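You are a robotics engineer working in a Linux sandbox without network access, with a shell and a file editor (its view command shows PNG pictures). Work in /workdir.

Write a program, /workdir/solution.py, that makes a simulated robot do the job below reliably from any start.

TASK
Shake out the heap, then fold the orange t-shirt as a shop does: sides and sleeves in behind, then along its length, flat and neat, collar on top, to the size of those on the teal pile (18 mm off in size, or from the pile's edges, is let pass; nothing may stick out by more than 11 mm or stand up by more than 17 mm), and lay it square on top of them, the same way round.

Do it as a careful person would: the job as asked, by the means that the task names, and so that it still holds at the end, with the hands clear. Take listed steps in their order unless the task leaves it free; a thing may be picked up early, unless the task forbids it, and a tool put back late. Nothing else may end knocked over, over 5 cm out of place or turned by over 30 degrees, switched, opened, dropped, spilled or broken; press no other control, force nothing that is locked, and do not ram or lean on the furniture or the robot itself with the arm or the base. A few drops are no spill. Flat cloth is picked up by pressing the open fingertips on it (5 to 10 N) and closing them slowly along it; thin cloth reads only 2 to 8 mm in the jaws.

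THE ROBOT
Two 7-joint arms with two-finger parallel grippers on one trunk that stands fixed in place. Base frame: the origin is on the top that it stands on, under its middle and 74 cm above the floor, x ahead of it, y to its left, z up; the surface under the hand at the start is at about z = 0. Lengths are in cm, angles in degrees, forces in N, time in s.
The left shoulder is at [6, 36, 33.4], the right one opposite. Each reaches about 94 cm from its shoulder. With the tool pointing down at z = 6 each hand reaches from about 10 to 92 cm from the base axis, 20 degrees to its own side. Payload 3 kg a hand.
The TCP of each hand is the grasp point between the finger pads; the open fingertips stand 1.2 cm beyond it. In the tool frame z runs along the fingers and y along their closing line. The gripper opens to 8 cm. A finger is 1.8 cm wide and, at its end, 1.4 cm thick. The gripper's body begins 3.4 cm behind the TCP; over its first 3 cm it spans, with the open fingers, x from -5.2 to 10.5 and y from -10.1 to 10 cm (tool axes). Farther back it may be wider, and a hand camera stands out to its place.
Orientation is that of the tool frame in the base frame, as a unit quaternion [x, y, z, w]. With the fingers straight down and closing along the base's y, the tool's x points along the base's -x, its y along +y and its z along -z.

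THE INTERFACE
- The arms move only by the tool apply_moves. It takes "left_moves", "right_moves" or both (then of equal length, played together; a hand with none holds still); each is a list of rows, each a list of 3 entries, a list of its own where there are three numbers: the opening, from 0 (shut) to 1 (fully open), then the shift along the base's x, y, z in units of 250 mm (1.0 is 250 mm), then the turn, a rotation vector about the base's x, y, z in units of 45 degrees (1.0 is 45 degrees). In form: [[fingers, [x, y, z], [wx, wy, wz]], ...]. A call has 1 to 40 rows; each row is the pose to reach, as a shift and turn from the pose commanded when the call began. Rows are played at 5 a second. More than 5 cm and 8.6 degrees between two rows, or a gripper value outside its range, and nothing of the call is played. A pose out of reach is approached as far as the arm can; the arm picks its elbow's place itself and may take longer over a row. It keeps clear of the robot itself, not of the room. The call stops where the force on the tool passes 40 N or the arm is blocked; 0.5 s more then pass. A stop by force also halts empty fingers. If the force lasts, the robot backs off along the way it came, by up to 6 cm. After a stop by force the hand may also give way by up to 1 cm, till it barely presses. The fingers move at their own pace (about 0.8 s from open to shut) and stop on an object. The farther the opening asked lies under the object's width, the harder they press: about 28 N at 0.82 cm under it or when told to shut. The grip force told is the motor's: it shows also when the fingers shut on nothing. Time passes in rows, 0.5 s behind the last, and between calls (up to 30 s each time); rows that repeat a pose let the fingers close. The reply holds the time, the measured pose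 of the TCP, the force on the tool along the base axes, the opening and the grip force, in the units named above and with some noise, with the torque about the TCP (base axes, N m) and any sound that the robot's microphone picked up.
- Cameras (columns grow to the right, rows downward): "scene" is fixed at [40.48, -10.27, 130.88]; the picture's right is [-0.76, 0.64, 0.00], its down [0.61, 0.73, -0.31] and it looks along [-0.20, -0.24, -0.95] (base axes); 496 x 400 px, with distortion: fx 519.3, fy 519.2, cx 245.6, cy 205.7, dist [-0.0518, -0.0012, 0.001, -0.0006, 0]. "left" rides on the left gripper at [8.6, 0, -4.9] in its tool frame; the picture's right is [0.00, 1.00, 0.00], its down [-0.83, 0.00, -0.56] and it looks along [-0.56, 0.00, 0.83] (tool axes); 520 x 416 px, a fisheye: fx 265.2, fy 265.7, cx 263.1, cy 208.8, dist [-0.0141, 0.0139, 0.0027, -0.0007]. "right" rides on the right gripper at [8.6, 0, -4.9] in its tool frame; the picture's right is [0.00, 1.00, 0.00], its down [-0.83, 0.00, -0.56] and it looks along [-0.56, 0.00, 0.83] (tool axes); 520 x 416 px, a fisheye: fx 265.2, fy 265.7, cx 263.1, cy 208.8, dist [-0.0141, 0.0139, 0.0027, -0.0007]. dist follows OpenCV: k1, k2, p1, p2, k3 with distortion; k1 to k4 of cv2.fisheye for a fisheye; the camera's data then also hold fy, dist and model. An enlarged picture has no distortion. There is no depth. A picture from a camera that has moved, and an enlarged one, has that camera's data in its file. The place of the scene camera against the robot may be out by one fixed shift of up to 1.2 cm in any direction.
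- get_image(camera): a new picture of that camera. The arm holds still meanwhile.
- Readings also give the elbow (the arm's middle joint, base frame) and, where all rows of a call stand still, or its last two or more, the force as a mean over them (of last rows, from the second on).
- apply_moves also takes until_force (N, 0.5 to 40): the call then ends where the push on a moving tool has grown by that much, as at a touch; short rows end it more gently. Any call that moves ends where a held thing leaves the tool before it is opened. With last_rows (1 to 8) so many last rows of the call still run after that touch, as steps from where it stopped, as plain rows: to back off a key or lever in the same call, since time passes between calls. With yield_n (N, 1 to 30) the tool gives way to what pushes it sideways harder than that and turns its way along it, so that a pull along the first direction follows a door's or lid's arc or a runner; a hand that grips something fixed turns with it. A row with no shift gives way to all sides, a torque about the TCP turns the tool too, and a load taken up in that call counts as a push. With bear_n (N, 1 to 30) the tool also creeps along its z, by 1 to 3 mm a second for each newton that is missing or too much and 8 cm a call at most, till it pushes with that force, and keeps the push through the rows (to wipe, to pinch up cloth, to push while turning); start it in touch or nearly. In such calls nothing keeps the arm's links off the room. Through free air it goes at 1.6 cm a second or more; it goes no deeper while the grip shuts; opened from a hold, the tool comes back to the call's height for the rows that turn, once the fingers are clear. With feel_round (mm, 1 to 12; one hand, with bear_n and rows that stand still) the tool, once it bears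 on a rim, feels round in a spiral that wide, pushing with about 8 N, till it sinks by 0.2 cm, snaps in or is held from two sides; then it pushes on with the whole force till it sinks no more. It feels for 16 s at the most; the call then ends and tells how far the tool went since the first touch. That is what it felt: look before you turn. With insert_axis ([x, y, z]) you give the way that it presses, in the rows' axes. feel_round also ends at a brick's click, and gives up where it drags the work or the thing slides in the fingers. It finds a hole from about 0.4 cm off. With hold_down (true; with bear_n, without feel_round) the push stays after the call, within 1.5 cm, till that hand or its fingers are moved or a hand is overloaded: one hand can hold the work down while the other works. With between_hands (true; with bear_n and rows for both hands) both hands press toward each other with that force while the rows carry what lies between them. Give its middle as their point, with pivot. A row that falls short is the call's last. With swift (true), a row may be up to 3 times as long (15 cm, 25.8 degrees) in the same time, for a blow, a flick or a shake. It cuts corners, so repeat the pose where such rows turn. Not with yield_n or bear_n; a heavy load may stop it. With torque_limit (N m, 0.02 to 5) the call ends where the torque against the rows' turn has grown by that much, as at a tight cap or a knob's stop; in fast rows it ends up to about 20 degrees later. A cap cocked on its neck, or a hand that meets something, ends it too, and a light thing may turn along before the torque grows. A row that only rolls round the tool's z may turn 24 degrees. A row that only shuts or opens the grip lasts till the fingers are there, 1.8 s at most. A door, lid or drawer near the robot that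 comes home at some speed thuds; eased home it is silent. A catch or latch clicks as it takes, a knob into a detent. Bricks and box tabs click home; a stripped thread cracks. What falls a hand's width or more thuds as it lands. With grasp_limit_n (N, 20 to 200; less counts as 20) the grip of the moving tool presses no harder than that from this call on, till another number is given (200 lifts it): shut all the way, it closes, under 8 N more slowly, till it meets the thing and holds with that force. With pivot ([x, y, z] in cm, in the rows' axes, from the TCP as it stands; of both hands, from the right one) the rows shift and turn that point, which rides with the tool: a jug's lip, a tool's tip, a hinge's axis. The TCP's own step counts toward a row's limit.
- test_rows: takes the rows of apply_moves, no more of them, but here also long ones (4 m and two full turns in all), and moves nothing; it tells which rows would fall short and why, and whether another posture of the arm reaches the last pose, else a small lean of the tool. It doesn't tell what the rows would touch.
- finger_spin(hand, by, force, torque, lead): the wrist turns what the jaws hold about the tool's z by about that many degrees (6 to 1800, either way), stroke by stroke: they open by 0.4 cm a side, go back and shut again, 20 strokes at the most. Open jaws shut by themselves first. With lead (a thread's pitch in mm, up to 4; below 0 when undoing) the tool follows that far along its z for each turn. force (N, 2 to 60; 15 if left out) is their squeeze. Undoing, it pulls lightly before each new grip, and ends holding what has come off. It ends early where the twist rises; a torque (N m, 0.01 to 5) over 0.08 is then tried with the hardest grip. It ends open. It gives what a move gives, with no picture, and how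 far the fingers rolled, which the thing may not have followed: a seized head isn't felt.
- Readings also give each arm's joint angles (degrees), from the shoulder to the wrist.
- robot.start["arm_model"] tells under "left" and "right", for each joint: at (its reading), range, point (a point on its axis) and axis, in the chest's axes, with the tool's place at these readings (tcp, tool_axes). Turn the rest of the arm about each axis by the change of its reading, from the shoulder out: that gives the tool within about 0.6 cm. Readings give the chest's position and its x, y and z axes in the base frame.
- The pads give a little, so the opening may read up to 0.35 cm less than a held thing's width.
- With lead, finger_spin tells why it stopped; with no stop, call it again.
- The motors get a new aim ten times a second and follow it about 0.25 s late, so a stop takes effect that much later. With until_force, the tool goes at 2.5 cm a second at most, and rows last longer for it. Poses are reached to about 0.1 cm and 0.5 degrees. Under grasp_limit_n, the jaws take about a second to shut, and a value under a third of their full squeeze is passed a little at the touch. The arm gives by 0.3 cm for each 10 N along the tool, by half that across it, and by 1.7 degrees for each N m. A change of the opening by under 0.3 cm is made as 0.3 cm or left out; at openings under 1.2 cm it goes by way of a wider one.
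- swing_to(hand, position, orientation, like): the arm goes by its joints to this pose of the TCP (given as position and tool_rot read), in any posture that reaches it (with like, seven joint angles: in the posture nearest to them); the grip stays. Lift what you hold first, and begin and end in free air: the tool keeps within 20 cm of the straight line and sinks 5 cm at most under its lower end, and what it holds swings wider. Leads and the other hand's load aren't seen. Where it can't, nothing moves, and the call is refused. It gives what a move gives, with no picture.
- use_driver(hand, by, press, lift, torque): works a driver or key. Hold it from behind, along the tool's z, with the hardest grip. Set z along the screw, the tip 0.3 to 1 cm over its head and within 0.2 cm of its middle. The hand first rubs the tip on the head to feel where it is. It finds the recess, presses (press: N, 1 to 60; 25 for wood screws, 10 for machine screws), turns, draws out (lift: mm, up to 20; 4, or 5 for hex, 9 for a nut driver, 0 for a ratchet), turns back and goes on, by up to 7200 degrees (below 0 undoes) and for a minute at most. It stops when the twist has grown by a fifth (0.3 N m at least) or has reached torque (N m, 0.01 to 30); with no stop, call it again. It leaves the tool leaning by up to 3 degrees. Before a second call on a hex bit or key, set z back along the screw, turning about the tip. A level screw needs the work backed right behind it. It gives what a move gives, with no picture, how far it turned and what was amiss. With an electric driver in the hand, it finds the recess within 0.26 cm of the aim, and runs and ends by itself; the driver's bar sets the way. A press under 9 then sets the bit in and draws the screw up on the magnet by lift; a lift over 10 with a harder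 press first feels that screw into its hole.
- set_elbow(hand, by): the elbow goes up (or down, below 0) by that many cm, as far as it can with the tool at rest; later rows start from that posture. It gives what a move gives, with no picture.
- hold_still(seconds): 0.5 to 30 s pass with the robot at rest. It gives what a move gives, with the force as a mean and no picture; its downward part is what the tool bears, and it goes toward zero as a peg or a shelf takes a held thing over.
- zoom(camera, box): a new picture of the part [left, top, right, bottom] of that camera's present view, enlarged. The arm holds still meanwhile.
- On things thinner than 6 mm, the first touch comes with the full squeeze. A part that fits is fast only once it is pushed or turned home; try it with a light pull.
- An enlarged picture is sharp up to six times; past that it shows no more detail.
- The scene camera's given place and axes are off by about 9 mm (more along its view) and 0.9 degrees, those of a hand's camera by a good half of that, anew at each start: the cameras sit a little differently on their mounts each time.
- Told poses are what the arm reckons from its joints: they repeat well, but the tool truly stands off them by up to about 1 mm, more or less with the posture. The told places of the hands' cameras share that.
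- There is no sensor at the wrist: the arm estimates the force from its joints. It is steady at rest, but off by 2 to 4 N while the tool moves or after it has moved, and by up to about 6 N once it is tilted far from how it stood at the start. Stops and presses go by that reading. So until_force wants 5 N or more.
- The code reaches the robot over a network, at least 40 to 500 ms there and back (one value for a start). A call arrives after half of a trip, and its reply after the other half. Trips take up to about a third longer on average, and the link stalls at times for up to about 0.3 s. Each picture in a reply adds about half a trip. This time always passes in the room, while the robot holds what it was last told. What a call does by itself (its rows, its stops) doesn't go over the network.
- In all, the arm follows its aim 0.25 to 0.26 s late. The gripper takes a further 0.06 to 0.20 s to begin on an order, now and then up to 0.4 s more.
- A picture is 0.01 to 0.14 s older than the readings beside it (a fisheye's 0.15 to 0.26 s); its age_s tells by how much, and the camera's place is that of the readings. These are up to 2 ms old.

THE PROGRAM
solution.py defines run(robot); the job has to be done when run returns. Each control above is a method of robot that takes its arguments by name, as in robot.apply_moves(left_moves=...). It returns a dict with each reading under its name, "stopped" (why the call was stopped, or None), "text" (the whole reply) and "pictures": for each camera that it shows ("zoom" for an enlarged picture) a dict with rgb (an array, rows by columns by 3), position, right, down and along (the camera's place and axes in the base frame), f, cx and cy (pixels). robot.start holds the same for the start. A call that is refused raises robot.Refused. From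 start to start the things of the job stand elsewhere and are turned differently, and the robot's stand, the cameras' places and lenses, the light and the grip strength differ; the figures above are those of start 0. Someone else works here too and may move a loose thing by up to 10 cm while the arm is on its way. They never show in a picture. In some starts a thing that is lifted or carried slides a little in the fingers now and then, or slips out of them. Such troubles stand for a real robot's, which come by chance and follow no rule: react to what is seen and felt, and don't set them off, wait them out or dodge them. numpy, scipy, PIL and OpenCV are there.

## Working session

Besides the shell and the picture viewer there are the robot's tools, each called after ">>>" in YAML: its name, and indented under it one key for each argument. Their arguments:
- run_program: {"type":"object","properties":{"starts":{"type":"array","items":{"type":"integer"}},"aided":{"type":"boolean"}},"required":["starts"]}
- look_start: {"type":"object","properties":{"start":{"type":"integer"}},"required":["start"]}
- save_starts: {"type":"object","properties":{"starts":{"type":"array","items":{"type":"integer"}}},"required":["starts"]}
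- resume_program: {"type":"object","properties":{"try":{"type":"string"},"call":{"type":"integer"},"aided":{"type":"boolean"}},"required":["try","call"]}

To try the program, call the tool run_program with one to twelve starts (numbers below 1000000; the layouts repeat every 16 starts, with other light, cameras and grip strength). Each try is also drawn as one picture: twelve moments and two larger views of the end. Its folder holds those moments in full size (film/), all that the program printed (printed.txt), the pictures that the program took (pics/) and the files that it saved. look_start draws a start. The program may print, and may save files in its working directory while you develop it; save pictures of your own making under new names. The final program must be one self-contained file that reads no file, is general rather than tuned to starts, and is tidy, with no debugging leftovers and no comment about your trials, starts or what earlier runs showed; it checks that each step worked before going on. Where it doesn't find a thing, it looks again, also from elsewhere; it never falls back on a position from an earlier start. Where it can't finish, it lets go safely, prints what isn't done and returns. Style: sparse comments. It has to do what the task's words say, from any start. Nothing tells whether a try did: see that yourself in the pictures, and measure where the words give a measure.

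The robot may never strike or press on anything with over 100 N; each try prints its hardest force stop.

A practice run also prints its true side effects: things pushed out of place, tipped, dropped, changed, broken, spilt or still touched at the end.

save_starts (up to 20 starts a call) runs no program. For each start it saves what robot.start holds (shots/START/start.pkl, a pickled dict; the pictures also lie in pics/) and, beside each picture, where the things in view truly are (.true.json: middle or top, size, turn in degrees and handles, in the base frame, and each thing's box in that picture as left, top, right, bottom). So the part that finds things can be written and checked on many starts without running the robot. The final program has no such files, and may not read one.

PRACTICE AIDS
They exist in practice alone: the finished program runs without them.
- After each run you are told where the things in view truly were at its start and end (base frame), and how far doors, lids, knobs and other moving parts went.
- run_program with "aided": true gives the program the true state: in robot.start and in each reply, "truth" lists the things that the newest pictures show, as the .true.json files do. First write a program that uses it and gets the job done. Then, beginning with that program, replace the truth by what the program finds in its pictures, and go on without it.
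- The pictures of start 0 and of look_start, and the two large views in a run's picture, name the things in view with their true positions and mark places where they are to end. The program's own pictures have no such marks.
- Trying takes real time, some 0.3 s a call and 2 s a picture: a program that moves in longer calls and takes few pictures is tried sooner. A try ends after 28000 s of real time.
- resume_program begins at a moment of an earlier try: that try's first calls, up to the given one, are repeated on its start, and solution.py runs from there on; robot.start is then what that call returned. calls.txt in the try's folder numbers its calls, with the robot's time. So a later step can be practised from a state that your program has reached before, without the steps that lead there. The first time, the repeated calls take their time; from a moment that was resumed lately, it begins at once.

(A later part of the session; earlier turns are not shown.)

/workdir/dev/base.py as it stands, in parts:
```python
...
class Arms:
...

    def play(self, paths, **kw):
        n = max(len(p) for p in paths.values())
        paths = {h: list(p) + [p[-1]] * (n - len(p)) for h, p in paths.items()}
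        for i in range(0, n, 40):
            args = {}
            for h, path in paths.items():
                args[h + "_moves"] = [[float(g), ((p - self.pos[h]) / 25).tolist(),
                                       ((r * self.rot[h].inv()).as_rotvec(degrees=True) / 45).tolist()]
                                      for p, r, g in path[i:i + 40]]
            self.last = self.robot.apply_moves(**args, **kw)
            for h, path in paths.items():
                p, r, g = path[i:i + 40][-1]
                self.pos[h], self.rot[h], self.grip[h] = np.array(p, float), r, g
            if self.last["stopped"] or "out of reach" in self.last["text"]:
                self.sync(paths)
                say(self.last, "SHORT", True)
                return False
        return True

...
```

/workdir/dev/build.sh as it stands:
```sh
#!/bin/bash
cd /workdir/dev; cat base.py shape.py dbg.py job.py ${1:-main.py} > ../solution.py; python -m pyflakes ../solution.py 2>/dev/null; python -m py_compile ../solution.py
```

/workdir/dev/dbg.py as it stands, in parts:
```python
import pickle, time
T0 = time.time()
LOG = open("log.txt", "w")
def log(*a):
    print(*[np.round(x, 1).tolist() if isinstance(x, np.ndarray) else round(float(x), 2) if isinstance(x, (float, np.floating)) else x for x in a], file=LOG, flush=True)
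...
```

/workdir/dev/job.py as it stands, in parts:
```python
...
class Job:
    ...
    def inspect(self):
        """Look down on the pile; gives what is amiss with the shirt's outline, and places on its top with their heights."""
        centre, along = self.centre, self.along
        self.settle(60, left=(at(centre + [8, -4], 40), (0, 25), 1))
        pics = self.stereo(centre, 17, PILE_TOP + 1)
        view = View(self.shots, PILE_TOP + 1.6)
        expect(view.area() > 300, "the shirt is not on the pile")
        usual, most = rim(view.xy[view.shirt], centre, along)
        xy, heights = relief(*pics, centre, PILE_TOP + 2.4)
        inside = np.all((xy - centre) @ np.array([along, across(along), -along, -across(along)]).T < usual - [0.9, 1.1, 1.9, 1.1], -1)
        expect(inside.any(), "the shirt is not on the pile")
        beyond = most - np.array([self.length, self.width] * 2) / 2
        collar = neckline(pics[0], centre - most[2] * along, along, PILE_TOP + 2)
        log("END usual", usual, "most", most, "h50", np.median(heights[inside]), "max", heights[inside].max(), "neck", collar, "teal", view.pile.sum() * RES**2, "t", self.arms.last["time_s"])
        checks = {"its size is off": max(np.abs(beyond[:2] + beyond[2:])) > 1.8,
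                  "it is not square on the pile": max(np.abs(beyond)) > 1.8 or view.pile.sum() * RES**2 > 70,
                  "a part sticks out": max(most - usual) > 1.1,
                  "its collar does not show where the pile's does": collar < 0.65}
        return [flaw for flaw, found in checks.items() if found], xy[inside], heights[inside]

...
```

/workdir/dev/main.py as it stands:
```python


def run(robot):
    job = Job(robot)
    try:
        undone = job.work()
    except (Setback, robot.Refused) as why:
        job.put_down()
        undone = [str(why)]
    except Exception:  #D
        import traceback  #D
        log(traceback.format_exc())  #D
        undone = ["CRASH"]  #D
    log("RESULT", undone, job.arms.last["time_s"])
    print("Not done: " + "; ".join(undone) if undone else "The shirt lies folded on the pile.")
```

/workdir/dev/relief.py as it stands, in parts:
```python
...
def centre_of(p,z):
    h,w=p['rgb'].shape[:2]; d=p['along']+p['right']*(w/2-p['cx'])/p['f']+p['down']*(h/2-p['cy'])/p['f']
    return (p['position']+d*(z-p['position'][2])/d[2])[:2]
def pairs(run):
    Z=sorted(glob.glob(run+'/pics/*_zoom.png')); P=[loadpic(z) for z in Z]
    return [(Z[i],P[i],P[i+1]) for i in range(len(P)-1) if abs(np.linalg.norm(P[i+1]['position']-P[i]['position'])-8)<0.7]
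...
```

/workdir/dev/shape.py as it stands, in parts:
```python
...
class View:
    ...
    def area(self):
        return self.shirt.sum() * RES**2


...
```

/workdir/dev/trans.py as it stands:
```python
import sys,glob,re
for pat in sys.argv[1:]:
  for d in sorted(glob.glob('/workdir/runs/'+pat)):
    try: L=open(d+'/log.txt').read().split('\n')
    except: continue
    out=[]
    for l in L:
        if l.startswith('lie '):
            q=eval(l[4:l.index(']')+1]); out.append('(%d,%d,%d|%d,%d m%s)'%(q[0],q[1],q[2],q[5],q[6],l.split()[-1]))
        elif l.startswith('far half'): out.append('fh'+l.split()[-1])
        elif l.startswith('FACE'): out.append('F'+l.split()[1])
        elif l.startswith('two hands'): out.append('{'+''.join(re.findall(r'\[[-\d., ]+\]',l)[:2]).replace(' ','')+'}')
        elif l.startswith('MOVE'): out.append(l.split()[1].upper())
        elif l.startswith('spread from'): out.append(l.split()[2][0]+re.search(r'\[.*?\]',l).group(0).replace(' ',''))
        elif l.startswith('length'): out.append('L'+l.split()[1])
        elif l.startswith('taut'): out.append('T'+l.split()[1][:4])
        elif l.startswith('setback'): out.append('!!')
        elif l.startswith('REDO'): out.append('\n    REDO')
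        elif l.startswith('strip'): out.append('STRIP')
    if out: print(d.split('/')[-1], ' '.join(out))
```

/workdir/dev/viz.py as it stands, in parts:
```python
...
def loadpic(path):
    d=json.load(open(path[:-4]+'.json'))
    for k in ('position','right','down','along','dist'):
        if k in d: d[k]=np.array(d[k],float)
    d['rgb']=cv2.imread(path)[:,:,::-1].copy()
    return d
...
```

```bash
cd /workdir; cat dev/end.py
```

```text
"""end.py NCOLS PX RUNGLOB [packet]: last stereo pair in the pile's frame."""
import sys,re; sys.path.insert(0,'/workdir/dev')
from viz import *
from base import *
from relief import pairs, centre_of
M=np.c_[[0,1,0],[-0.826,0,-0.564],[-0.564,0,0.826]]
def fix(p,d):
    R=np.c_[p['right'],p['down'],p['along']]@M.T
    return dict(p,position=p['position']+R@np.array(d))
def frame(c,yaw,z,half=15,res=0.06):
    a=np.array([np.cos(np.radians(yaw)),np.sin(np.radians(yaw))]); s=np.array([-a[1],a[0]])
    A,S=np.meshgrid(np.arange(-half,half,res),np.arange(-half,half,res),indexing='ij')
    xy=c+A[...,None]*a+S[...,None]*s
    return np.dstack([xy,np.full_like(A,z)]),a,s
def relief(a,b,P,ax,res):
    def grey(p):
        g=sample(p,p['rgb'],P).astype(np.float32).sum(2); g=np.log(g+10)
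        g=cv2.GaussianBlur(g,(0,0),0.7)-cv2.GaussianBlur(g,(0,0),6); g/=np.sqrt(cv2.GaussianBlur(g*g,(0,0),8))+0.004
        return np.clip(128+45*g,0,255).astype(np.uint8)
    dis=cv2.DISOpticalFlow_create(cv2.DISOPTICAL_FLOW_PRESET_MEDIUM); dis.setFinestScale(0); dis.setPatchSize(12); dis.setPatchStride(3)
    flow=dis.calc(grey(a),grey(b),None)[...,::-1]*res@np.array(ax)
    z=P[0,0,2]; B=(b['position']-a['position'])[:2]; n=np.linalg.norm(B); d=-(flow@B)/n; H=a['position'][2]-z
    return z+H*d/(n+d)
def nums(l): return [float(x) for x in re.findall(r'-?\d+\.?\d*',l)]
def draw(run,px,packet):
    L=open(run+'/log.txt').read().split('\n')
    m=[l for l in L if l.startswith('mount left [')]; d=np.array(nums(m[-1]))/10 if m else np.zeros(3)
    PP=[p for p in pairs(run) if (centre_of(p[1],2)[1]<3)!=packet]
    if not PP: return
    n,a,b=PP[-1]; a,b=fix(a,d),fix(b,d); res=0.06
    if packet:
        v=nums([l for l in L if l.startswith('bundle')][-1]); yaw=v[3]+180; c=np.array(v[4:6])-12*np.array([np.cos(np.radians(yaw)),np.sin(np.radians(yaw))]); z0=0; size=(23.1,20.6)
    else:
        v=nums([l for l in L if l.startswith('pile [')][-1]); c=np.array(v[:2]); yaw=v[4]-90; z0=4.1; size=(max(v[2:4]),min(v[2:4]))
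    P,ax,s=frame(c,yaw,z0+1.4)
    h=relief(a,b,P,(ax,s),res); im=sample(a,a['rgb'],P)
    lg=np.log(cv2.GaussianBlur(im.astype(np.float32),(0,0),1)+3); hue=lg[...,0]-lg[...,1]
    mid=hue[200:300,200:300].mean(); mask=biggest(ndimage.binary_opening(hue>mid-0.17,iterations=3)); mask=ndimage.binary_fill_holes(mask)
    I,J=np.nonzero(mask); A,S=I*res-15,J*res-15
    inner=ndimage.binary_erosion(mask,iterations=10); hs=cv2.medianBlur(h.astype(np.float32),5)[inner]
    T=[l for l in L if 'truth' in l]; top=T[-1].split()[-1] if T and not packet else ''
    txt=['len %.1f (%.1f..%.1f) wid %.1f (%.1f..%.1f)'%(np.ptp(A),A.min(),A.max(),np.ptp(S),S.min(),S.max()),'h50 %.1f h90 %.1f h99.5 %.1f top %s'%(*np.percentile(hs,[50,90,99.5]),top)]
    print(run.split('/')[-1],*txt,'pile',size)
    col=cv2.applyColorMap(np.clip((h-z0)/5*255,0,255).astype(np.uint8),cv2.COLORMAP_TURBO); col[~mask]//=4
    im=np.ascontiguousarray(np.clip(im*(105/np.median(im[mask][:,0])*1.3),0,255).astype(np.uint8)[...,::-1])
    for g,colr in ((0,(0,255,0)),(1.1,(0,255,255))):
        p=[int((15+k*(size[i]/2+g))/res) for k in(-1,1) for i in (1,0)]; cv2.rectangle(im,p[:2],p[2:],colr,1)
    out=cv2.resize(np.hstack([im,col]),(2*px,px),interpolation=cv2.INTER_AREA)
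    cv2.putText(out,run.split('/')[-1],(3,px-4),0,0.42,(255,255,255),1)
    for k,t in enumerate(txt): cv2.putText(out,t,(px-20,11+k*(px-15)),0,0.38,(255,255,255),1)
    return out
if __name__=='__main__':
    ims=[draw(d,int(sys.argv[2]),k) for d in sorted(glob.glob('/workdir/runs/'+sys.argv[3]),key=lambda d:(d.split('_')[0],int(d.split('start')[1]))) for k in ((True,False) if len(sys.argv)>4 else (False,))]
    cv2.imwrite('/workdir/pics/a.png',tile([i for i in ims if i is not None],int(sys.argv[1])))
```

```bash
cd /workdir; for s in 12 13 9 7; do echo == $s; grep -n "SHORT\|text\|setback\|REDO\|RESULT\|posture\|refused\|pile \[\|Trace" runs/052_start$s/log.txt | cut -c1-260; done; python - <<'E'
import sys,glob,re; sys.path.insert(0,'/workdir/dev')
import os; os.chdir('/tmp/w')
from end import *
ns={}; exec(open('/workdir/dev/base.py').read()+open('/workdir/dev/shape.py').read(),ns)
for run in sorted(glob.glob('/workdir/runs/051_*')+glob.glob('/workdir/runs/048_*')+glob.glob('/workdir/runs/045_*')):
    PP=[p for p in pairs(run) if (centre_of(p[1],2)[1]<3)]
    L=open(run+'/log.txt').read()
    if not PP or 'END' not in L: continue
    n,a,b=PP[-1]
    lefts=sorted(glob.glob(run+'/pics/*_left.png'))
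    p=loadpic(lefts[-1]); w=ns['wood_hue'](loadpic(lefts[3]))
    v=ns['View']([(p,w)],5.7)
    print(run[-11:], 'teal %.0f'%(v.pile.sum()*0.04), 'area %.0f'%v.area(), [l for l in L.split('\n') if l.startswith('END')][-1][:130])
E
```

```text
== 12
6:pile [30.6, -15.2] [21.0, 23.4] 80.75 [2.6, 10.0]
21:posture right [-114.8, 72.4, 133.8, 146.3, -43.9, 96.5, -3.3]
74:pile [30.6, -15.2] [21.1, 23.4] 80.54 [2.8, 10.0]
90:SHORT real 312 sim 263.2 L [27.8, -5.6, 9.8] 2.81 [-0.3, -1.3, -0.7] R [25.0, -23.0, 8.8] 2.81 [-1.4, 0.5, -1.4] 
91:    text right hand out of reach, approached as far as the arm can: row 5 (row 5: joint 4 at its end (1 is at the shoulder); short by 1.1 cm and 0.0 degrees)
93:posture right [-107.4, -63.5, 54.9, 136.0, 47.2, 92.4, -132.7]
96:posture left [-7.2, -12.4, 36.6, 120.6, 10.4, 79.2, 15.0]
108:RESULT [] 310.7
== 13
6:pile [32.4, -14.9] [21.1, 23.5] 69.04 [3.2, 10.0]
21:posture right [-114.6, 73.0, 133.5, 146.3, -44.2, 96.6, -3.6]
74:pile [32.3, -15.0] [21.2, 23.5] 68.63 [3.1, 10.0]
90:SHORT real 311 sim 249.1 L [31.6, -5.0, 9.8] 2.81 [-0.8, 1.5, 0.8] R [25.4, -21.4, 8.8] 2.81 [0.8, -1.0, 0.7] 
91:    text right hand out of reach, approached as far as the arm can: row 5 (row 5: joint 4 at its end (1 is at the shoulder); short by 1.0 cm and 0.0 degrees)
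93:posture right [-104.9, -60.8, 54.4, 136.3, 45.2, 90.1, -130.8]
96:posture left [-1.1, -11.5, 31.1, 120.6, 9.1, 79.1, 16.4]
108:RESULT [] 294.5
== 9
7:pile [27.8, -6.2] [23.5, 20.9] 112.25 [9.7, 2.7]
22:posture left [79.3, 70.8, -126.2, 107.0, 38.4, 131.0, -52.8]
75:pile [28.0, -5.8] [23.4, 21.1] 111.8 [9.9, 3.1]
91:posture right [20.8, -40.8, -42.4, 138.8, -26.9, 75.6, -66.7]
94:posture left [-7.0, -12.5, 36.4, 120.8, 10.8, 79.2, 15.4]
106:RESULT [] 313.6
== 7
6:pile [33.2, -8.4] [23.4, 21.0] 91.08 [9.9, 3.1]
21:posture left [78.5, 71.5, -126.5, 106.8, 38.8, 131.6, -53.3]
24:posture right [-114.0, 73.2, 133.5, 146.1, -44.3, 97.2, -3.2]
77:pile [33.2, -8.4] [23.4, 21.0] 90.99 [10.0, 3.2]
93:posture right [0.4, -32.9, -26.6, 140.1, -14.9, 70.8, -77.3]
96:posture left [-13.2, -13.6, 41.9, 120.8, 12.4, 79.4, 14.3]
108:RESULT [] 290.4
045_start44 teal 0 area 487 END usual [12.0, 9.7, 11.1, 11.6] most [12.1, 9.9, 11.9, 11.8] h50 6.93 max 7.97 neck 1.0
045_start45 teal 435 area 919 END usual [12.1, 9.3, 10.7, 10.4] most [12.3, 9.9, 11.6, 10.5] h50 7.57 max 8.69 neck 1.0
045_start46 teal 0 area 445 END usual [11.4, 9.7, 11.7, 11.5] most [11.6, 10.1, 12.4, 11.7] h50 6.63 max 7.82 neck 1.0
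045_start48 teal 0 area 473 END usual [11.8, 10.2, 11.1, 11.2] most [12.3, 11.2, 11.7, 11.9] h50 6.88 max 10.6 neck 1.0
045_start49 teal 0 area 451 END usual [12.4, 9.8, 10.5, 11.4] most [12.6, 10.0, 11.2, 11.5] h50 6.64 max 7.98 neck 1.0
045_start50 teal 407 area 882 END usual [11.8, 9.1, 10.5, 10.5] most [12.1, 9.5, 11.6, 11.0] h50 7.45 max 8.84 neck 0.95
045_start51 teal 407 area 455 END usual [12.3, 9.3, 9.5, 10.1] most [12.5, 9.9, 10.1, 10.5] h50 7.49 max 9.06 neck 0.94
045_start52 teal 7 area 432 END usual [11.8, 9.2, 11.3, 10.5] most [11.9, 9.6, 11.8, 11.0] h50 6.96 max 8.26 neck 1.0
045_start54 teal 0 area 466 END usual [12.0, 10.5, 11.2, 10.0] most [12.2, 10.8, 12.0, 10.5] h50 7.24 max 8.09 neck 0.94
045_start57 teal 0 area 452 END usual [12.0, 10.2, 11.4, 10.7] most [12.1, 10.6, 12.4, 11.1] h50 7.07 max 9.76 neck 1.0
048_start45 teal 1 area 437 END usual [11.9, 11.8, 10.3, 8.5] most [12.2, 13.8, 11.1, 8.7] h50 8.15 max 9.98 neck 1.0
051_start56 teal 0 area 487 END usual [12.4, 10.6, 10.5, 11.4] most [12.5, 11.0, 11.6, 11.8] h50 6.66 max 8.17 neck 1.0 t 902.3
051_start58 teal 0 area 470 END usual [11.9, 10.5, 11.5, 11.2] most [11.9, 10.7, 12.4, 11.4] h50 6.58 max 7.4 neck 0.98 t 931.0
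051_start59 teal 0 area 444 END usual [12.3, 11.3, 10.8, 9.5] most [12.4, 11.4, 11.5, 10.3] h50 6.5 max 7.27 neck 1.0 t 296.0
051_start61 teal 0 area 466 END usual [11.8, 10.2, 11.3, 11.3] most [12.0, 11.0, 11.9, 12.2] h50 7.13 max 9.3 neck 1.0 t 505.4
051_start62 teal 0 area 472 END usual [12.2, 10.6, 11.2, 10.0] most [12.2, 11.2, 12.2, 10.6] h50 6.67 max 7.62 neck 1.0 t 374.6
051_start63 teal 0 area 456 END usual [12.5, 10.6, 10.7, 9.8] most [12.6, 10.9, 11.4, 10.1] h50 6.62 max 7.38 neck 0.96 t 337.1
051_start64 teal 10 area 443 END usual [13.1, 11.5, 9.2, 10.1] most [13.2, 11.7, 10.5, 10.6] h50 7.01 max 8.05 neck 1.0 t 1043.7
051_start65 teal 0 area 473 END usual [12.5, 11.1, 11.1, 10.2] most [12.6, 11.2, 11.9, 11.2] h50 6.43 max 7.3 neck 1.0 t 299.3
051_start66 teal 0 area 469 END usual [12.2, 10.8, 10.7, 10.9] most [12.3, 11.1, 11.8, 11.6] h50 6.66 max 7.43 neck 1.0 t 418.4
```

```bash
cd /workdir/dev; sed -i 's/view.pile.sum() \* RES\*\*2 > 70/view.pile.sum() * RES**2 > 35/' job.py
python - <<'E'
s=open('base.py').read()
if 'CAP' not in s:
    s=s.replace("""    def play(self, paths, **kw):
""","""    def play(self, paths, **kw):
        if time.time() - T0 > CAP: raise TimeoutError("cap")  #D
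""")
    open('base.py','w').write(s)
s=open('dbg.py').read()
if 'CAP' not in s:
    s=s.replace("T0 = time.time()\n","T0 = time.time()\nCAP = 5400\n"); open('dbg.py','w').write(s)
E
./build.sh main.py; grep -n "CAP\|pretend\|> -1" ../solution.py; cp job.py job_053.py; cp shape.py shape_053.py
```

```text
72:        if time.time() - T0 > CAP: raise TimeoutError("cap")  #D
413:CAP = 5400
```

>>> run_program:
  starts: [67,68,69,70,71,72,74,76,77,79,80,89]
  aided: false

```text
start 67: the program ran to its end; ended at 363 s after 157 calls; force stops 0; side effects: none; picture: runs/053_start67/film.png
truly, at the start (base frame, cm): orange t-shirt middle [26.2, -45.4, 3.6], its own corners (two of the hem, then the upper outer ends) [[26.6, -38.1, 0.3], [28.3, -46.6, 2.0], [16.1, -47.0, 0.1], [33.9, -40.0, 0.1]], the middle of its top edge [21.4, -54.7, 0.3], 17% lying open; folded teal t-shirt middle [33.7, -15.7, 3.1], turned 91.0 degrees; folded teal t-shirt middle [32.9, -16.2, 1.0], turned 88.0 degrees
truly, at the end (base frame, cm): orange t-shirt middle [34.6, -16.1, 5.4], its own corners (two of the hem, then the upper outer ends) [[22.7, -18.2, 4.4], [23.3, -6.2, 4.1], [37.1, -9.6, 5.0], [36.3, -22.4, 5.4]], the middle of its top edge [23.8, -14.8, 4.9], 28% lying open; folded teal t-shirt middle [33.7, -15.7, 3.1], turned 91.0 degrees; folded teal t-shirt middle [32.9, -16.1, 1.0], turned 88.0 degrees
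The shirt lies folded on the pile.

start 68: the program ran to its end; ended at 331 s after 144 calls; force stops 0; side effects: none; picture: runs/053_start68/film.png
truly, at the start (base frame, cm): orange t-shirt middle [26.2, -45.4, 3.6], its own corners (two of the hem, then the upper outer ends) [[26.6, -38.1, 0.3], [28.3, -46.6, 2.0], [16.1, -47.0, 0.1], [33.9, -40.0, 0.1]], the middle of its top edge [21.4, -54.7, 0.3], 17% lying open; folded teal t-shirt middle [31.5, -8.3, 3.1], turned 75.0 degrees; folded teal t-shirt middle [30.6, -8.2, 1.0], turned 72.0 degrees
truly, at the end (base frame, cm): orange t-shirt middle [32.5, -8.9, 5.2], its own corners (two of the hem, then the upper outer ends) [[20.5, -8.1, 4.9], [21.5, 0.0, 5.2], [33.5, -10.5, 5.3], [32.9, -4.9, 5.7]], the middle of its top edge [22.3, -4.8, 4.8], 27% lying open; folded teal t-shirt middle [31.5, -8.2, 3.1], turned 75.0 degrees; folded teal t-shirt middle [30.6, -8.1, 1.0], turned 72.0 degrees
The shirt lies folded on the pile.

start 69: the program ran to its end; ended at 639 s after 279 calls; force stops 0; side effects: none; picture: runs/053_start69/film.png
truly, at the start (base frame, cm): orange t-shirt middle [26.2, -45.4, 3.6], its own corners (two of the hem, then the upper outer ends) [[26.6, -38.1, 0.3], [28.3, -46.6, 2.0], [16.1, -47.0, 0.1], [33.9, -40.0, 0.1]], the middle of its top edge [21.4, -54.7, 0.3], 17% lying open; folded teal t-shirt middle [32.0, -5.3, 3.1], turned 78.0 degrees; folded teal t-shirt middle [31.1, -5.0, 1.0], turned 76.0 degrees
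truly, at the end (base frame, cm): orange t-shirt middle [32.6, -5.4, 5.3], its own corners (two of the hem, then the upper outer ends) [[20.9, -6.7, 4.8], [20.8, 2.0, 4.6], [35.9, -7.6, 4.6], [31.9, -4.5, 5.1]], the middle of its top edge [21.8, -0.4, 4.9], 28% lying open; folded teal t-shirt middle [32.1, -5.1, 3.1], turned 78.0 degrees; folded teal t-shirt middle [31.1, -4.8, 1.0], turned 75.0 degrees
The shirt lies folded on the pile.

start 70: the program ran to its end; ended at 732 s after 300 calls; force stops 0; side effects: tee is still touched; picture: runs/053_start70/film.png
truly, at the start (base frame, cm): orange t-shirt middle [26.2, -45.4, 3.6], its own corners (two of the hem, then the upper outer ends) [[26.6, -38.1, 0.3], [28.3, -46.6, 2.0], [16.1, -47.0, 0.1], [33.9, -40.0, 0.1]], the middle of its top edge [21.4, -54.7, 0.3], 17% lying open; folded teal t-shirt middle [32.5, -4.5, 3.1], turned 107.0 degrees; folded teal t-shirt middle [31.5, -5.8, 1.0], turned 104.0 degrees
truly, at the end (base frame, cm): orange t-shirt middle [30.4, 40.7, 0.9], its own corners (two of the hem, then the upper outer ends) [[36.1, 49.6, 0.6], [27.4, 60.0, 0.6], [54.9, 43.2, -2.8], [23.6, 26.3, 1.8]], the middle of its top edge [39.3, 23.5, 2.9], 62% lying open; folded teal t-shirt middle [32.5, -4.5, 3.1], turned 107.0 degrees; folded teal t-shirt middle [31.5, -5.8, 1.0], turned 104.0 degrees
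Starting over: a place was out of reach
Not done: CRASH

start 71: the program ran to its end; ended at 460 s after 184 calls; force stops 0; side effects: none; picture: runs/053_start71/film.png
truly, at the start (base frame, cm): orange t-shirt middle [26.2, -45.4, 3.6], its own corners (two of the hem, then the upper outer ends) [[26.6, -38.1, 0.3], [28.3, -46.6, 2.0], [16.1, -47.0, 0.1], [33.9, -40.0, 0.1]], the middle of its top edge [21.4, -54.7, 0.3], 17% lying open; folded teal t-shirt middle [33.7, -8.3, 3.1], turned 92.0 degrees; folded teal t-shirt middle [32.8, -8.8, 1.0], turned 90.0 degrees
truly, at the end (base frame, cm): orange t-shirt middle [34.7, -7.6, 5.3], its own corners (two of the hem, then the upper outer ends) [[23.2, -11.4, 4.6], [22.4, -5.2, 5.3], [34.7, -4.8, 5.3], [33.4, -3.7, 5.9]], the middle of its top edge [23.3, -6.8, 5.5], 26% lying open; folded teal t-shirt middle [33.6, -8.2, 3.1], turned 92.0 degrees; folded teal t-shirt middle [32.8, -8.8, 1.0], turned 90.0 degrees
The shirt lies folded on the pile.

start 72: the program ran to its end; ended at 356 s after 143 calls; force stops 0; side effects: none; picture: runs/053_start72/film.png
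truly, at the start (base frame, cm): orange t-shirt middle [26.2, -45.4, 3.6], its own corners (two of the hem, then the upper outer ends) [[26.6, -38.1, 0.3], [28.3, -46.6, 2.0], [16.1, -47.0, 0.1], [33.9, -40.0, 0.1]], the middle of its top edge [21.4, -54.7, 0.3], 17% lying open; folded teal t-shirt middle [29.1, -6.9, 3.1], turned 117.0 degrees; folded teal t-shirt middle [28.4, -7.7, 1.0], turned 114.0 degrees
truly, at the end (base frame, cm): orange t-shirt middle [30.1, -5.9, 5.3], its own corners (two of the hem, then the upper outer ends) [[20.9, -15.3, 4.7], [16.4, -7.4, 5.6], [27.7, 0.3, 5.0], [27.8, -4.0, 5.8]], the middle of its top edge [19.7, -10.5, 4.9], 27% lying open; folded teal t-shirt middle [29.1, -6.8, 3.1], turned 117.0 degrees; folded teal t-shirt middle [28.4, -7.6, 1.0], turned 114.0 degrees
The shirt lies folded on the pile.

start 74: the program ran to its end; ended at 421 s after 180 calls; force stops 0; side effects: none; picture: runs/053_start74/film.png
truly, at the start (base frame, cm): orange t-shirt middle [26.2, -45.4, 3.6], its own corners (two of the hem, then the upper outer ends) [[26.6, -38.1, 0.3], [28.3, -46.6, 2.0], [16.1, -47.0, 0.1], [33.9, -40.0, 0.1]], the middle of its top edge [21.4, -54.7, 0.3], 17% lying open; folded teal t-shirt middle [29.6, -9.3, 3.1], turned 78.0 degrees; folded teal t-shirt middle [28.7, -9.0, 1.0], turned 75.0 degrees
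truly, at the end (base frame, cm): orange t-shirt middle [30.5, -9.5, 5.3], its own corners (two of the hem, then the upper outer ends) [[18.5, -10.3, 4.3], [20.2, -0.5, 4.9], [32.0, -3.7, 5.3], [32.0, -6.4, 6.2]], the middle of its top edge [19.7, -6.1, 4.7], 27% lying open; folded teal t-shirt middle [29.6, -9.2, 3.1], turned 78.0 degrees; folded teal t-shirt middle [28.7, -8.9, 1.0], turned 75.0 degrees
The shirt lies folded on the pile.

start 76: the program ran to its end; ended at 487 s after 184 calls; force stops 1, the hardest at 40 N; side effects: none; picture: runs/053_start76/film.png
truly, at the start (base frame, cm): orange t-shirt middle [26.2, -45.4, 3.6], its own corners (two of the hem, then the upper outer ends) [[26.6, -38.1, 0.3], [28.3, -46.6, 2.0], [16.1, -47.0, 0.1], [33.9, -40.0, 0.1]], the middle of its top edge [21.4, -54.7, 0.3], 17% lying open; folded teal t-shirt middle [31.0, -14.9, 3.1], turned 82.0 degrees; folded teal t-shirt middle [30.1, -14.5, 1.0], turned 79.0 degrees
truly, at the end (base frame, cm): orange t-shirt middle [32.5, -15.4, 5.3], its own corners (two of the hem, then the upper outer ends) [[20.6, -15.8, 4.8], [19.8, -9.3, 4.9], [41.5, -14.8, 5.5], [31.5, -13.7, 5.4]], the middle of its top edge [21.1, -11.4, 5.0], 27% lying open; folded teal t-shirt middle [31.0, -14.9, 3.1], turned 82.0 degrees; folded teal t-shirt middle [30.0, -14.5, 1.0], turned 79.0 degrees
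The shirt lies folded on the pile.

start 77: the program ran to its end; ended at 660 s after 271 calls; force stops 2, the hardest at 40 N; side effects: none; picture: runs/053_start77/film.png
truly, at the start (base frame, cm): orange t-shirt middle [26.2, -45.4, 3.6], its own corners (two of the hem, then the upper outer ends) [[26.6, -38.1, 0.3], [28.3, -46.6, 2.0], [16.1, -47.0, 0.1], [33.9, -40.0, 0.1]], the middle of its top edge [21.4, -54.7, 0.3], 17% lying open; folded teal t-shirt middle [32.9, -14.5, 3.1], turned 70.0 degrees; folded teal t-shirt middle [31.9, -14.7, 1.0], turned 67.0 degrees
truly, at the end (base frame, cm): orange t-shirt middle [34.4, -14.9, 5.3], its own corners (two of the hem, then the upper outer ends) [[22.8, -13.2, 4.8], [24.0, -7.3, 5.6], [38.2, -8.5, 5.1], [33.6, -14.5, 4.7]], the middle of its top edge [23.7, -9.9, 5.0], 27% lying open; folded teal t-shirt middle [32.9, -14.5, 3.1], turned 70.0 degrees; folded teal t-shirt middle [31.9, -14.7, 1.0], turned 67.0 degrees
Starting over: stopped in row 9 (left hand): the force on the tool passed its limit at 40 N (the readings are from after the stop); the commanded pose is now the measured one
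The shirt lies folded on the pile.

start 79: the program ran to its end; ended at 343 s after 158 calls; force stops 0; side effects: none; picture: runs/053_start79/film.png
truly, at the start (base frame, cm): orange t-shirt middle [26.2, -45.4, 3.6], its own corners (two of the hem, then the upper outer ends) [[26.6, -38.1, 0.3], [28.3, -46.6, 2.0], [16.1, -47.0, 0.1], [33.9, -40.0, 0.1]], the middle of its top edge [21.4, -54.7, 0.3], 17% lying open; folded teal t-shirt middle [32.2, -14.9, 3.1], turned 121.0 degrees; folded teal t-shirt middle [31.6, -15.8, 1.0], turned 118.0 degrees
truly, at the end (base frame, cm): orange t-shirt middle [33.4, -14.2, 5.3], its own corners (two of the hem, then the upper outer ends) [[25.8, -21.9, 5.5], [19.3, -16.5, 5.8], [31.8, -9.1, 5.0], [30.0, -14.0, 5.2]], the middle of its top edge [22.6, -18.3, 5.0], 27% lying open; folded teal t-shirt middle [32.2, -14.9, 3.1], turned 121.0 degrees; folded teal t-shirt middle [31.6, -15.8, 1.0], turned 118.0 degrees
The shirt lies folded on the pile.

start 80: the program ran to its end; ended at 346 s after 147 calls; force stops 0; side effects: none; picture: runs/053_start80/film.png
truly, at the start (base frame, cm): orange t-shirt middle [26.2, -45.4, 3.6], its own corners (two of the hem, then the upper outer ends) [[26.6, -38.1, 0.3], [28.3, -46.6, 2.0], [16.1, -47.0, 0.1], [33.9, -40.0, 0.1]], the middle of its top edge [21.4, -54.7, 0.3], 17% lying open; folded teal t-shirt middle [32.2, -9.6, 3.1], turned 72.0 degrees; folded teal t-shirt middle [31.2, -9.7, 1.0], turned 69.0 degrees
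truly, at the end (base frame, cm): orange t-shirt middle [33.4, -10.6, 5.3], its own corners (two of the hem, then the upper outer ends) [[20.7, -10.7, 5.3], [23.6, -1.5, 4.9], [36.4, -6.5, 5.3], [35.0, -10.3, 5.4]], the middle of its top edge [23.4, -6.4, 4.7], 28% lying open; folded teal t-shirt middle [32.2, -9.6, 3.1], turned 72.0 degrees; folded teal t-shirt middle [31.2, -9.7, 1.0], turned 69.0 degrees
The shirt lies folded on the pile.

start 89: the program ran to its end; ended at 709 s after 307 calls; force stops 1, the hardest at 40 N; side effects: tee is still touched; picture: runs/053_start89/film.png
truly, at the start (base frame, cm): orange t-shirt middle [26.2, -45.4, 3.6], its own corners (two of the hem, then the upper outer ends) [[26.6, -38.1, 0.3], [28.3, -46.6, 2.0], [16.1, -47.0, 0.1], [33.9, -40.0, 0.1]], the middle of its top edge [21.4, -54.7, 0.3], 17% lying open; folded teal t-shirt middle [27.8, -6.1, 3.1], turned 111.0 degrees; folded teal t-shirt middle [27.0, -7.2, 1.0], turned 108.0 degrees
truly, at the end (base frame, cm): orange t-shirt middle [36.7, 17.9, 1.8], its own corners (two of the hem, then the upper outer ends) [[33.8, 29.4, 0.7], [40.0, 30.9, 1.6], [35.3, 13.5, 0.5], [40.0, 18.3, 1.6]], the middle of its top edge [37.1, 28.8, 1.1], 25% lying open; folded teal t-shirt middle [28.0, -5.7, 3.1], turned 112.0 degrees; folded teal t-shirt middle [27.2, -6.8, 1.0], turned 109.0 degrees
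Not done: CRASH
```

```bash
cd /workdir; python dev/end.py 4 240 '053_*'; python dev/trans.py '053*' 2>/dev/null | tail -20; for s in 67 68 69 70 71 72 74 76 77 79 80 89; do echo == $s; grep -h "END\|REDO\|setback\|SHORT\|RESULT\|    text" runs/053_start$s/log.txt | cut -c1-250; done
```

```text
053_start67 len 23.4 (-11.8..11.6) wid 22.5 (-11.0..11.5) h50 6.7 h90 7.0 h99.5 7.3 top  pile (23.4, 21.0)
053_start68 len 24.2 (-12.0..12.2) wid 21.6 (-11.0..10.6) h50 6.5 h90 6.9 h99.5 7.4 top  pile (23.5, 21.1)
053_start69 len 24.6 (-13.0..11.6) wid 22.6 (-11.3..11.3) h50 6.7 h90 7.2 h99.5 7.4 top  pile (23.4, 21.2)
053_start71 len 24.2 (-11.9..12.3) wid 21.4 (-9.9..11.5) h50 6.7 h90 7.2 h99.5 7.5 top  pile (23.4, 21.0)
053_start72 len 24.2 (-11.6..12.6) wid 22.1 (-11.1..11.0) h50 6.8 h90 7.3 h99.5 7.6 top  pile (23.5, 21.0)
053_start74 len 24.7 (-12.5..12.2) wid 22.6 (-11.2..11.5) h50 6.5 h90 6.9 h99.5 7.7 top  pile (23.3, 21.0)
053_start76 len 24.5 (-12.4..12.1) wid 21.7 (-10.6..11.1) h50 6.8 h90 7.3 h99.5 7.6 top  pile (23.5, 21.1)
053_start77 len 24.6 (-12.1..12.5) wid 21.3 (-10.6..10.7) h50 6.7 h90 7.1 h99.5 7.3 top  pile (23.5, 21.0)
053_start79 len 24.5 (-11.9..12.6) wid 21.4 (-10.9..10.6) h50 6.5 h90 7.0 h99.5 7.4 top  pile (23.4, 20.9)
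053_start80 len 24.4 (-12.1..12.4) wid 21.5 (-11.1..10.4) h50 6.9 h90 7.3 h99.5 7.6 top  pile (23.5, 21.0)
053_start67 SPREAD r[35.0,-39.9] L51.4 T53.4 (23,32,135|-1,-7 m0.06) {[-11.5,4.1][-16.0,46.8]} LAY_OPEN T42.4 fh0.03 F1.0 FLIP T43.7 STRIP
053_start68 SPREAD r[34.6,-39.9] L50.4 T44.4 (24,29,131|-3,-8 m0.07) {[-11.5,4.1][-16.0,46.8]} LAY_OPEN T42.8 fh0.03 F1.0 FLIP T41.4 STRIP
053_start69 SPREAD r[34.3,-41.2] L45.2 T43.2 (33,29,265|-98,-12 m0.11) SPREAD l[15.8,8.4] L50.0 T50.0 (36,33,10|90,-16 m0.12) SPREAD r[48.7,18.4] L55.2 T60.0 (23,43,209|-13,-6 m0.05) SPREAD r[45.4,27.4] L56.4 T46.0 (6,39,176|0,7 m0.07) SPREAD l[46.0,25.8] L59.6 T58.0 (23,36,135|-4,-6 m0.04) {[-11.5,4.1][-16.0,46.8]} LAY_OPEN T39.1 fh0.03 F1.0 FLIP T43.2 STRIP
053_start70 SPREAD r[34.4,-40.1] L51.2 T47.2 (23,30,133|-1,-7 m0.06) {[-11.5,4.1][-16.0,46.8]} LAY_OPEN T42.2 fh0.01 F1.0 FLIP T44.0 fh0.06 LAY_OPEN T46.2 fh0.05 F0.96 FLIP T47.0 fh0.07 (23,37,79|-6,-7 m0.06) SPREAD r[44.6,23.6] L56.4 T54.0 (23,36,129|-6,-7 m0.03) {[-11.5,4.1][-16.0,46.8]} LAY_OPEN T43.0 fh0.02 F0.36 (28,34,84|4,-11 m0.03) {[11.5,4.1][16.0,46.8]} LAY_OPEN T44.7 fh0.01 F0.37 LAY_OPEN T45.3 fh0.02 F1.0 FLIP T44.3 STRIP 
    REDO SPREAD r[46.5,11.8] L35.2 T34.0 (13,18,184|-14,3 m0.21) SPREAD r[46.8,19.1] L57.8 T50.0 (26,41,122|-7,-8 m0.12) SPREAD r[42.6,25.5]
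053_start71 SPREAD r[34.6,-40.1] L51.0 T49.0 (23,30,134|-2,-6 m0.07) {[-11.5,4.1][-16.0,46.8]} LAY_OPEN T44.7 fh0.02 F1.0 FLIP T43.7 fh0.02 LAY_OPEN T45.8 fh0.02 F1.0 FLIP T43.2 STRIP
053_start72 SPREAD r[34.4,-40.7] L50.2 T46.2 (24,29,130|-1,-8 m0.05) {[-11.5,4.1][-16.0,46.8]} LAY_OPEN T41.6 fh0.01 F1.0 FLIP T42.6 STRIP
053_start74 SPREAD r[34.8,-40.3] L53.2 T49.2 (22,33,133|-6,-6 m0.05) {[-11.5,4.1][-16.0,46.8]} LAY_OPEN T40.0 fh0.05 F0.95 FLIP T42.8 fh0.02 LAY_OPEN T46.6 fh0.02 F1.0 FLIP T45.7 STRIP
053_start76 SPREAD r[34.8,-40.1] L52.8 T48.8 (22,32,135|-5,-6 m0.06) {[-11.5,4.1][-16.0,46.8]} LAY_OPEN T40.3 fh0.05 F1.0 FLIP T43.7 fh0.02 LAY_OPEN T47.4 fh0.01 F1.0 FLIP T45.1 STRIP
053_start77 SPREAD r[34.2,-39.8] L50.0 T48.0 (25,30,130|-3,-7 m0.04) {[-11.5,4.1][-16.0,46.8]} LAY_OPEN T43.9 fh0.01 F1.0 FLIP T43.0 STRIP 
    REDO (54,42,55|210,1 m0.2) SPREAD r[45.8,22.2] L44.4 T42.4 (16,25,189|-7,0 m0.21) SPREAD r[31.5,5.0] L58.4 T52.0 (23,39,130|-9,-6 m0.07) {[-11.5,4.1][-16.0,46.8]} LAY_OPEN T47.2 fh0.04 F1.0 FLIP T43.4 STRIP
053_start79 SPREAD r[34.4,-39.5] L51.6 T47.6 (24,33,131|-6,-7 m0.06) {[-11.5,4.1][-16.0,46.8]} LAY_OPEN T47.1 fh0.06 F1.0 FLIP T43.0 STRIP
053_start80 SPREAD r[34.4,-40.0] L50.4 T48.4 (23,30,134|-2,-7 m0.06) {[-11.5,4.1][-16.0,46.8]} LAY_OPEN T44.5 fh0.02 F1.0 FLIP T43.9 STRIP
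053_start89 SPREAD r[34.6,-40.5] L53.4 T51.4 (37,32,4|80,-16 m0.12) SPREAD r[47.1,15.2] L60.2 T52.0 (24,34,218|-2,-7 m0.03) SPREAD r[47.2,22.2] L56.0 T52.0 (12,43,236|6,0 m0.23) SPREAD l[39.7,40.1] L56.2 T54.0 (17,37,127|-7,-1 m0.13) SPREAD r[24.1,16.9] L54.0 T52.0 (16,38,132|-2,-1 m0.12) SPREAD r[22.4,15.4] L51.0 T47.0 (16,33,93|-3,-1 m0.11) SPREAD r[43.0,23.6] L58.6 T54.0 (23,37,129|-5,-7 m0.02) {[-11.5,4.1][-16.0,46.8]} LAY_OPEN T45.7 fh0.03 F0.31 LAY_OPEN T45.9 fh0.01 F1.0 FLIP T43.9 STRIP
== 67
END usual [11.3, 10.9, 11.2, 10.8] most [11.4, 11.0, 11.6, 11.2] h50 7.3 max 9.09 neck 1.0 teal 0.0 t 326.9
END usual [11.4, 11.2, 11.2, 10.8] most [11.4, 11.2, 11.6, 11.2] h50 6.71 max 7.2 neck 1.0 teal 0.0 t 362.6
RESULT [] 362.6
== 68
END usual [12.1, 10.1, 11.1, 10.9] most [12.2, 10.3, 12.0, 11.4] h50 7.22 max 8.83 neck 1.0 teal 0.0 t 299.9
END usual [12.1, 10.4, 11.4, 10.7] most [12.2, 10.5, 12.1, 11.3] h50 6.47 max 7.34 neck 0.99 teal 0.0 t 330.7
RESULT [] 330.7
== 69
END usual [11.4, 11.0, 12.0, 11.1] most [11.5, 11.1, 12.5, 11.2] h50 7.39 max 9.04 neck 0.95 teal 0.0 t 581.4
END usual [11.4, 11.2, 12.1, 11.2] most [11.5, 11.3, 12.5, 11.3] h50 6.97 max 7.84 neck 0.97 teal 0.0 t 612.4
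END usual [11.5, 11.0, 12.2, 11.3] most [11.6, 11.2, 12.7, 11.5] h50 6.71 max 7.32 neck 0.96 teal 0.0 t 638.8
RESULT [] 638.8
== 70
SHORT real 4304 sim 567.3 L [42.7, 35.6, 6.7] 4.42 [2.1, -1.0, -3.1] R [28.1, 33.8, 6.3] 4.42 [-1.2, -0.2, -1.2] 
    text right hand out of reach, approached as far as the arm can: row 8 (row 8: the arm would meet the robot's body; short by 0.5 cm and 0.0 degrees)
SHORT real 4306 sim 568.0 L [42.7, 35.6, 6.8] 4.42 [2.2, -1.8, -1.9] R [28.1, 33.8, 6.3] 4.42 [-0.9, 0.2, -0.6] stopped in row 1 (left hand): the arm was blocked (arm near the other 
    text stops so far: 1 | stopped in row 1 (left hand): the arm was blocked (arm near the other arm); the commanded pose is now the measured one
SHORT real 4308 sim 571.1 L [42.7, 35.6, 10.6] 4.42 [0.3, -1.5, -2.9] R [28.1, 33.8, 8.3] 4.42 [-0.2, -1.1, -0.3] 
    text right hand out of reach, approached as far as the arm can: row 1 (row 1: the arm would meet the other arm; short by 2.0 cm and 0.0 degrees) | stops so far: 1
REDO ['a place was out of reach']
RESULT ['CRASH'] 732.2
== 71
END usual [11.9, 10.6, 11.2, 9.9] most [12.1, 10.7, 11.6, 10.4] h50 7.22 max 8.38 neck 1.0 teal 0.0 t 426.4
END usual [12.0, 11.1, 11.2, 9.9] most [12.2, 11.2, 11.8, 10.2] h50 6.73 max 7.46 neck 1.0 teal 0.0 t 459.3
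RESULT [] 459.3
== 72
END usual [12.2, 10.8, 11.1, 10.4] most [12.3, 11.1, 11.7, 10.9] h50 7.29 max 8.48 neck 0.96 teal 0.0 t 322.8
END usual [12.4, 11.0, 11.3, 10.4] most [12.5, 11.0, 11.8, 11.0] h50 6.79 max 7.51 neck 0.92 teal 0.0 t 355.1
RESULT [] 355.1
== 74
END usual [11.8, 10.6, 11.5, 10.7] most [11.9, 10.7, 12.3, 11.2] h50 7.19 max 8.6 neck 0.95 teal 0.0 t 387.6
END usual [11.9, 11.0, 11.5, 10.9] most [12.1, 11.2, 12.3, 11.2] h50 6.51 max 7.69 neck 1.0 teal 0.0 t 419.6
RESULT [] 419.6
== 76
SHORT real 104 sim 24.6 L [40.0, 64.0, 44.0] 8.0 [-0.8, 0.4, -0.5] R [34.6, -40.2, 1.6] 0.39 [-0.2, 1.6, 0.7] stopped in row 4 (right hand): the force on the tool passed its limit 
    text stops so far: 1, the hardest at 40 N | stopped in row 4 (right hand): the force on the tool passed its limit at 40 N (the readings are from after the stop); the commanded pose is now the measured one
END usual [11.9, 10.4, 12.0, 10.6] most [12.0, 10.5, 12.3, 11.0] h50 7.17 max 8.8 neck 1.0 teal 1.72 t 451.5
END usual [12.0, 10.6, 12.0, 10.5] most [12.1, 10.9, 12.3, 10.8] h50 6.83 max 7.61 neck 1.0 teal 0.0 t 485.4
RESULT [] 485.4
== 77
SHORT real 1803 sim 227.6 L [42.5, 17.2, 18.5] 0.32 [0.4, -0.5, 0.9] R [26.4, 16.7, 17.9] 0.39 [1.5, -3.2, -1.3] stopped in row 9 (left hand): the force on the tool passed its limit a
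    text stops so far: 1, the hardest at 40 N | stopped in row 9 (left hand): the force on the tool passed its limit at 40 N (the readings are from after the stop); the commanded pose is now the measured one
SHORT real 1885 sim 232.6 L [45.4, 46.3, 54.9] 0.25 [0.2, -5.7, -1.1] R [43.2, 20.9, 54.8] 0.21 [1.6, 4.2, -0.1] stopped in row 21 (right hand): the force on the tool passed its limit
    text stops so far: 2, the hardest at 40 N | stopped in row 21 (right hand): the force on the tool passed its limit at 40 N (the readings are from after the stop); the commanded pose is now the measured one
SHORT real 1955 sim 239.2 L [29.0, 50.0, 3.9] 2.76 [-0.5, -1.3, 1.7] R [28.9, 22.2, 5.0] 2.78 [2.2, -3.0, -1.3] 
    text right hand out of reach, approached as far as the arm can: row 1 (row 1: the arm can't take that pose from this posture; short by 0.0 cm and 4.0 degrees) | stops so far: 2, the hardest at 40 N
SHORT real 1962 sim 240.1 L [29.0, 50.0, 3.9] 2.76 [-0.6, -1.3, 1.5] R [29.0, 19.8, 7.0] 2.78 [2.4, 0.0, -0.4] 
    text left hand out of reach, approached as far as the arm can: row 1 (row 1: the arm would meet the robot's body; short by 3.7 cm and 6.0 degrees) | stops so far: 2, the hardest at 40 N
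REDO ['stopped in row 9 (left hand): the force on the tool passed its limit at 40 N (the readings are from after the stop); the commanded pose is now the measured one']
END usual [12.4, 10.2, 11.0, 10.5] most [12.5, 10.7, 11.9, 10.8] h50 7.45 max 8.58 neck 1.0 teal 0.0 t 628.9
END usual [12.4, 10.6, 11.1, 10.5] most [12.5, 10.7, 11.8, 10.8] h50 6.73 max 7.32 neck 1.0 teal 0.0 t 659.1
RESULT [] 659.1
== 79
END usual [12.3, 10.3, 11.0, 10.8] most [12.3, 10.5, 11.9, 11.2] h50 6.79 max 8.11 neck 1.0 teal 0.0 t 299.5
END usual [12.4, 10.3, 11.0, 10.7] most [12.5, 10.5, 11.9, 11.0] h50 6.76 max 7.81 neck 1.0 teal 0.0 t 326.4
END usual [12.4, 10.3, 11.0, 10.8] most [12.5, 10.5, 11.9, 11.0] h50 6.44 max 7.43 neck 1.0 teal 0.0 t 342.4
RESULT [] 342.4
== 80
END usual [12.2, 9.9, 11.0, 10.8] most [12.2, 10.2, 11.7, 11.5] h50 7.24 max 8.65 neck 1.0 teal 0.0 t 315.4
END usual [12.3, 10.2, 11.0, 11.0] most [12.4, 10.2, 11.9, 11.3] h50 6.87 max 7.66 neck 1.0 teal 0.0 t 345.4
RESULT [] 345.4
== 89
SHORT real 4101 sim 506.3 L [21.0, 65.4, 1.3] 1.68 [0.4, -2.8, 1.2] R [44.2, 29.6, 1.6] 1.82 [-1.1, -0.9, 1.6] stopped in row 3 (left hand): the force on the tool passed its limit a
    text stops so far: 1, the hardest at 40 N | stopped in row 3 (left hand): the force on the tool passed its limit at 40 N (the readings are from after the stop); the commanded pose is now the measured one
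RESULT ['CRASH'] 708.6
```

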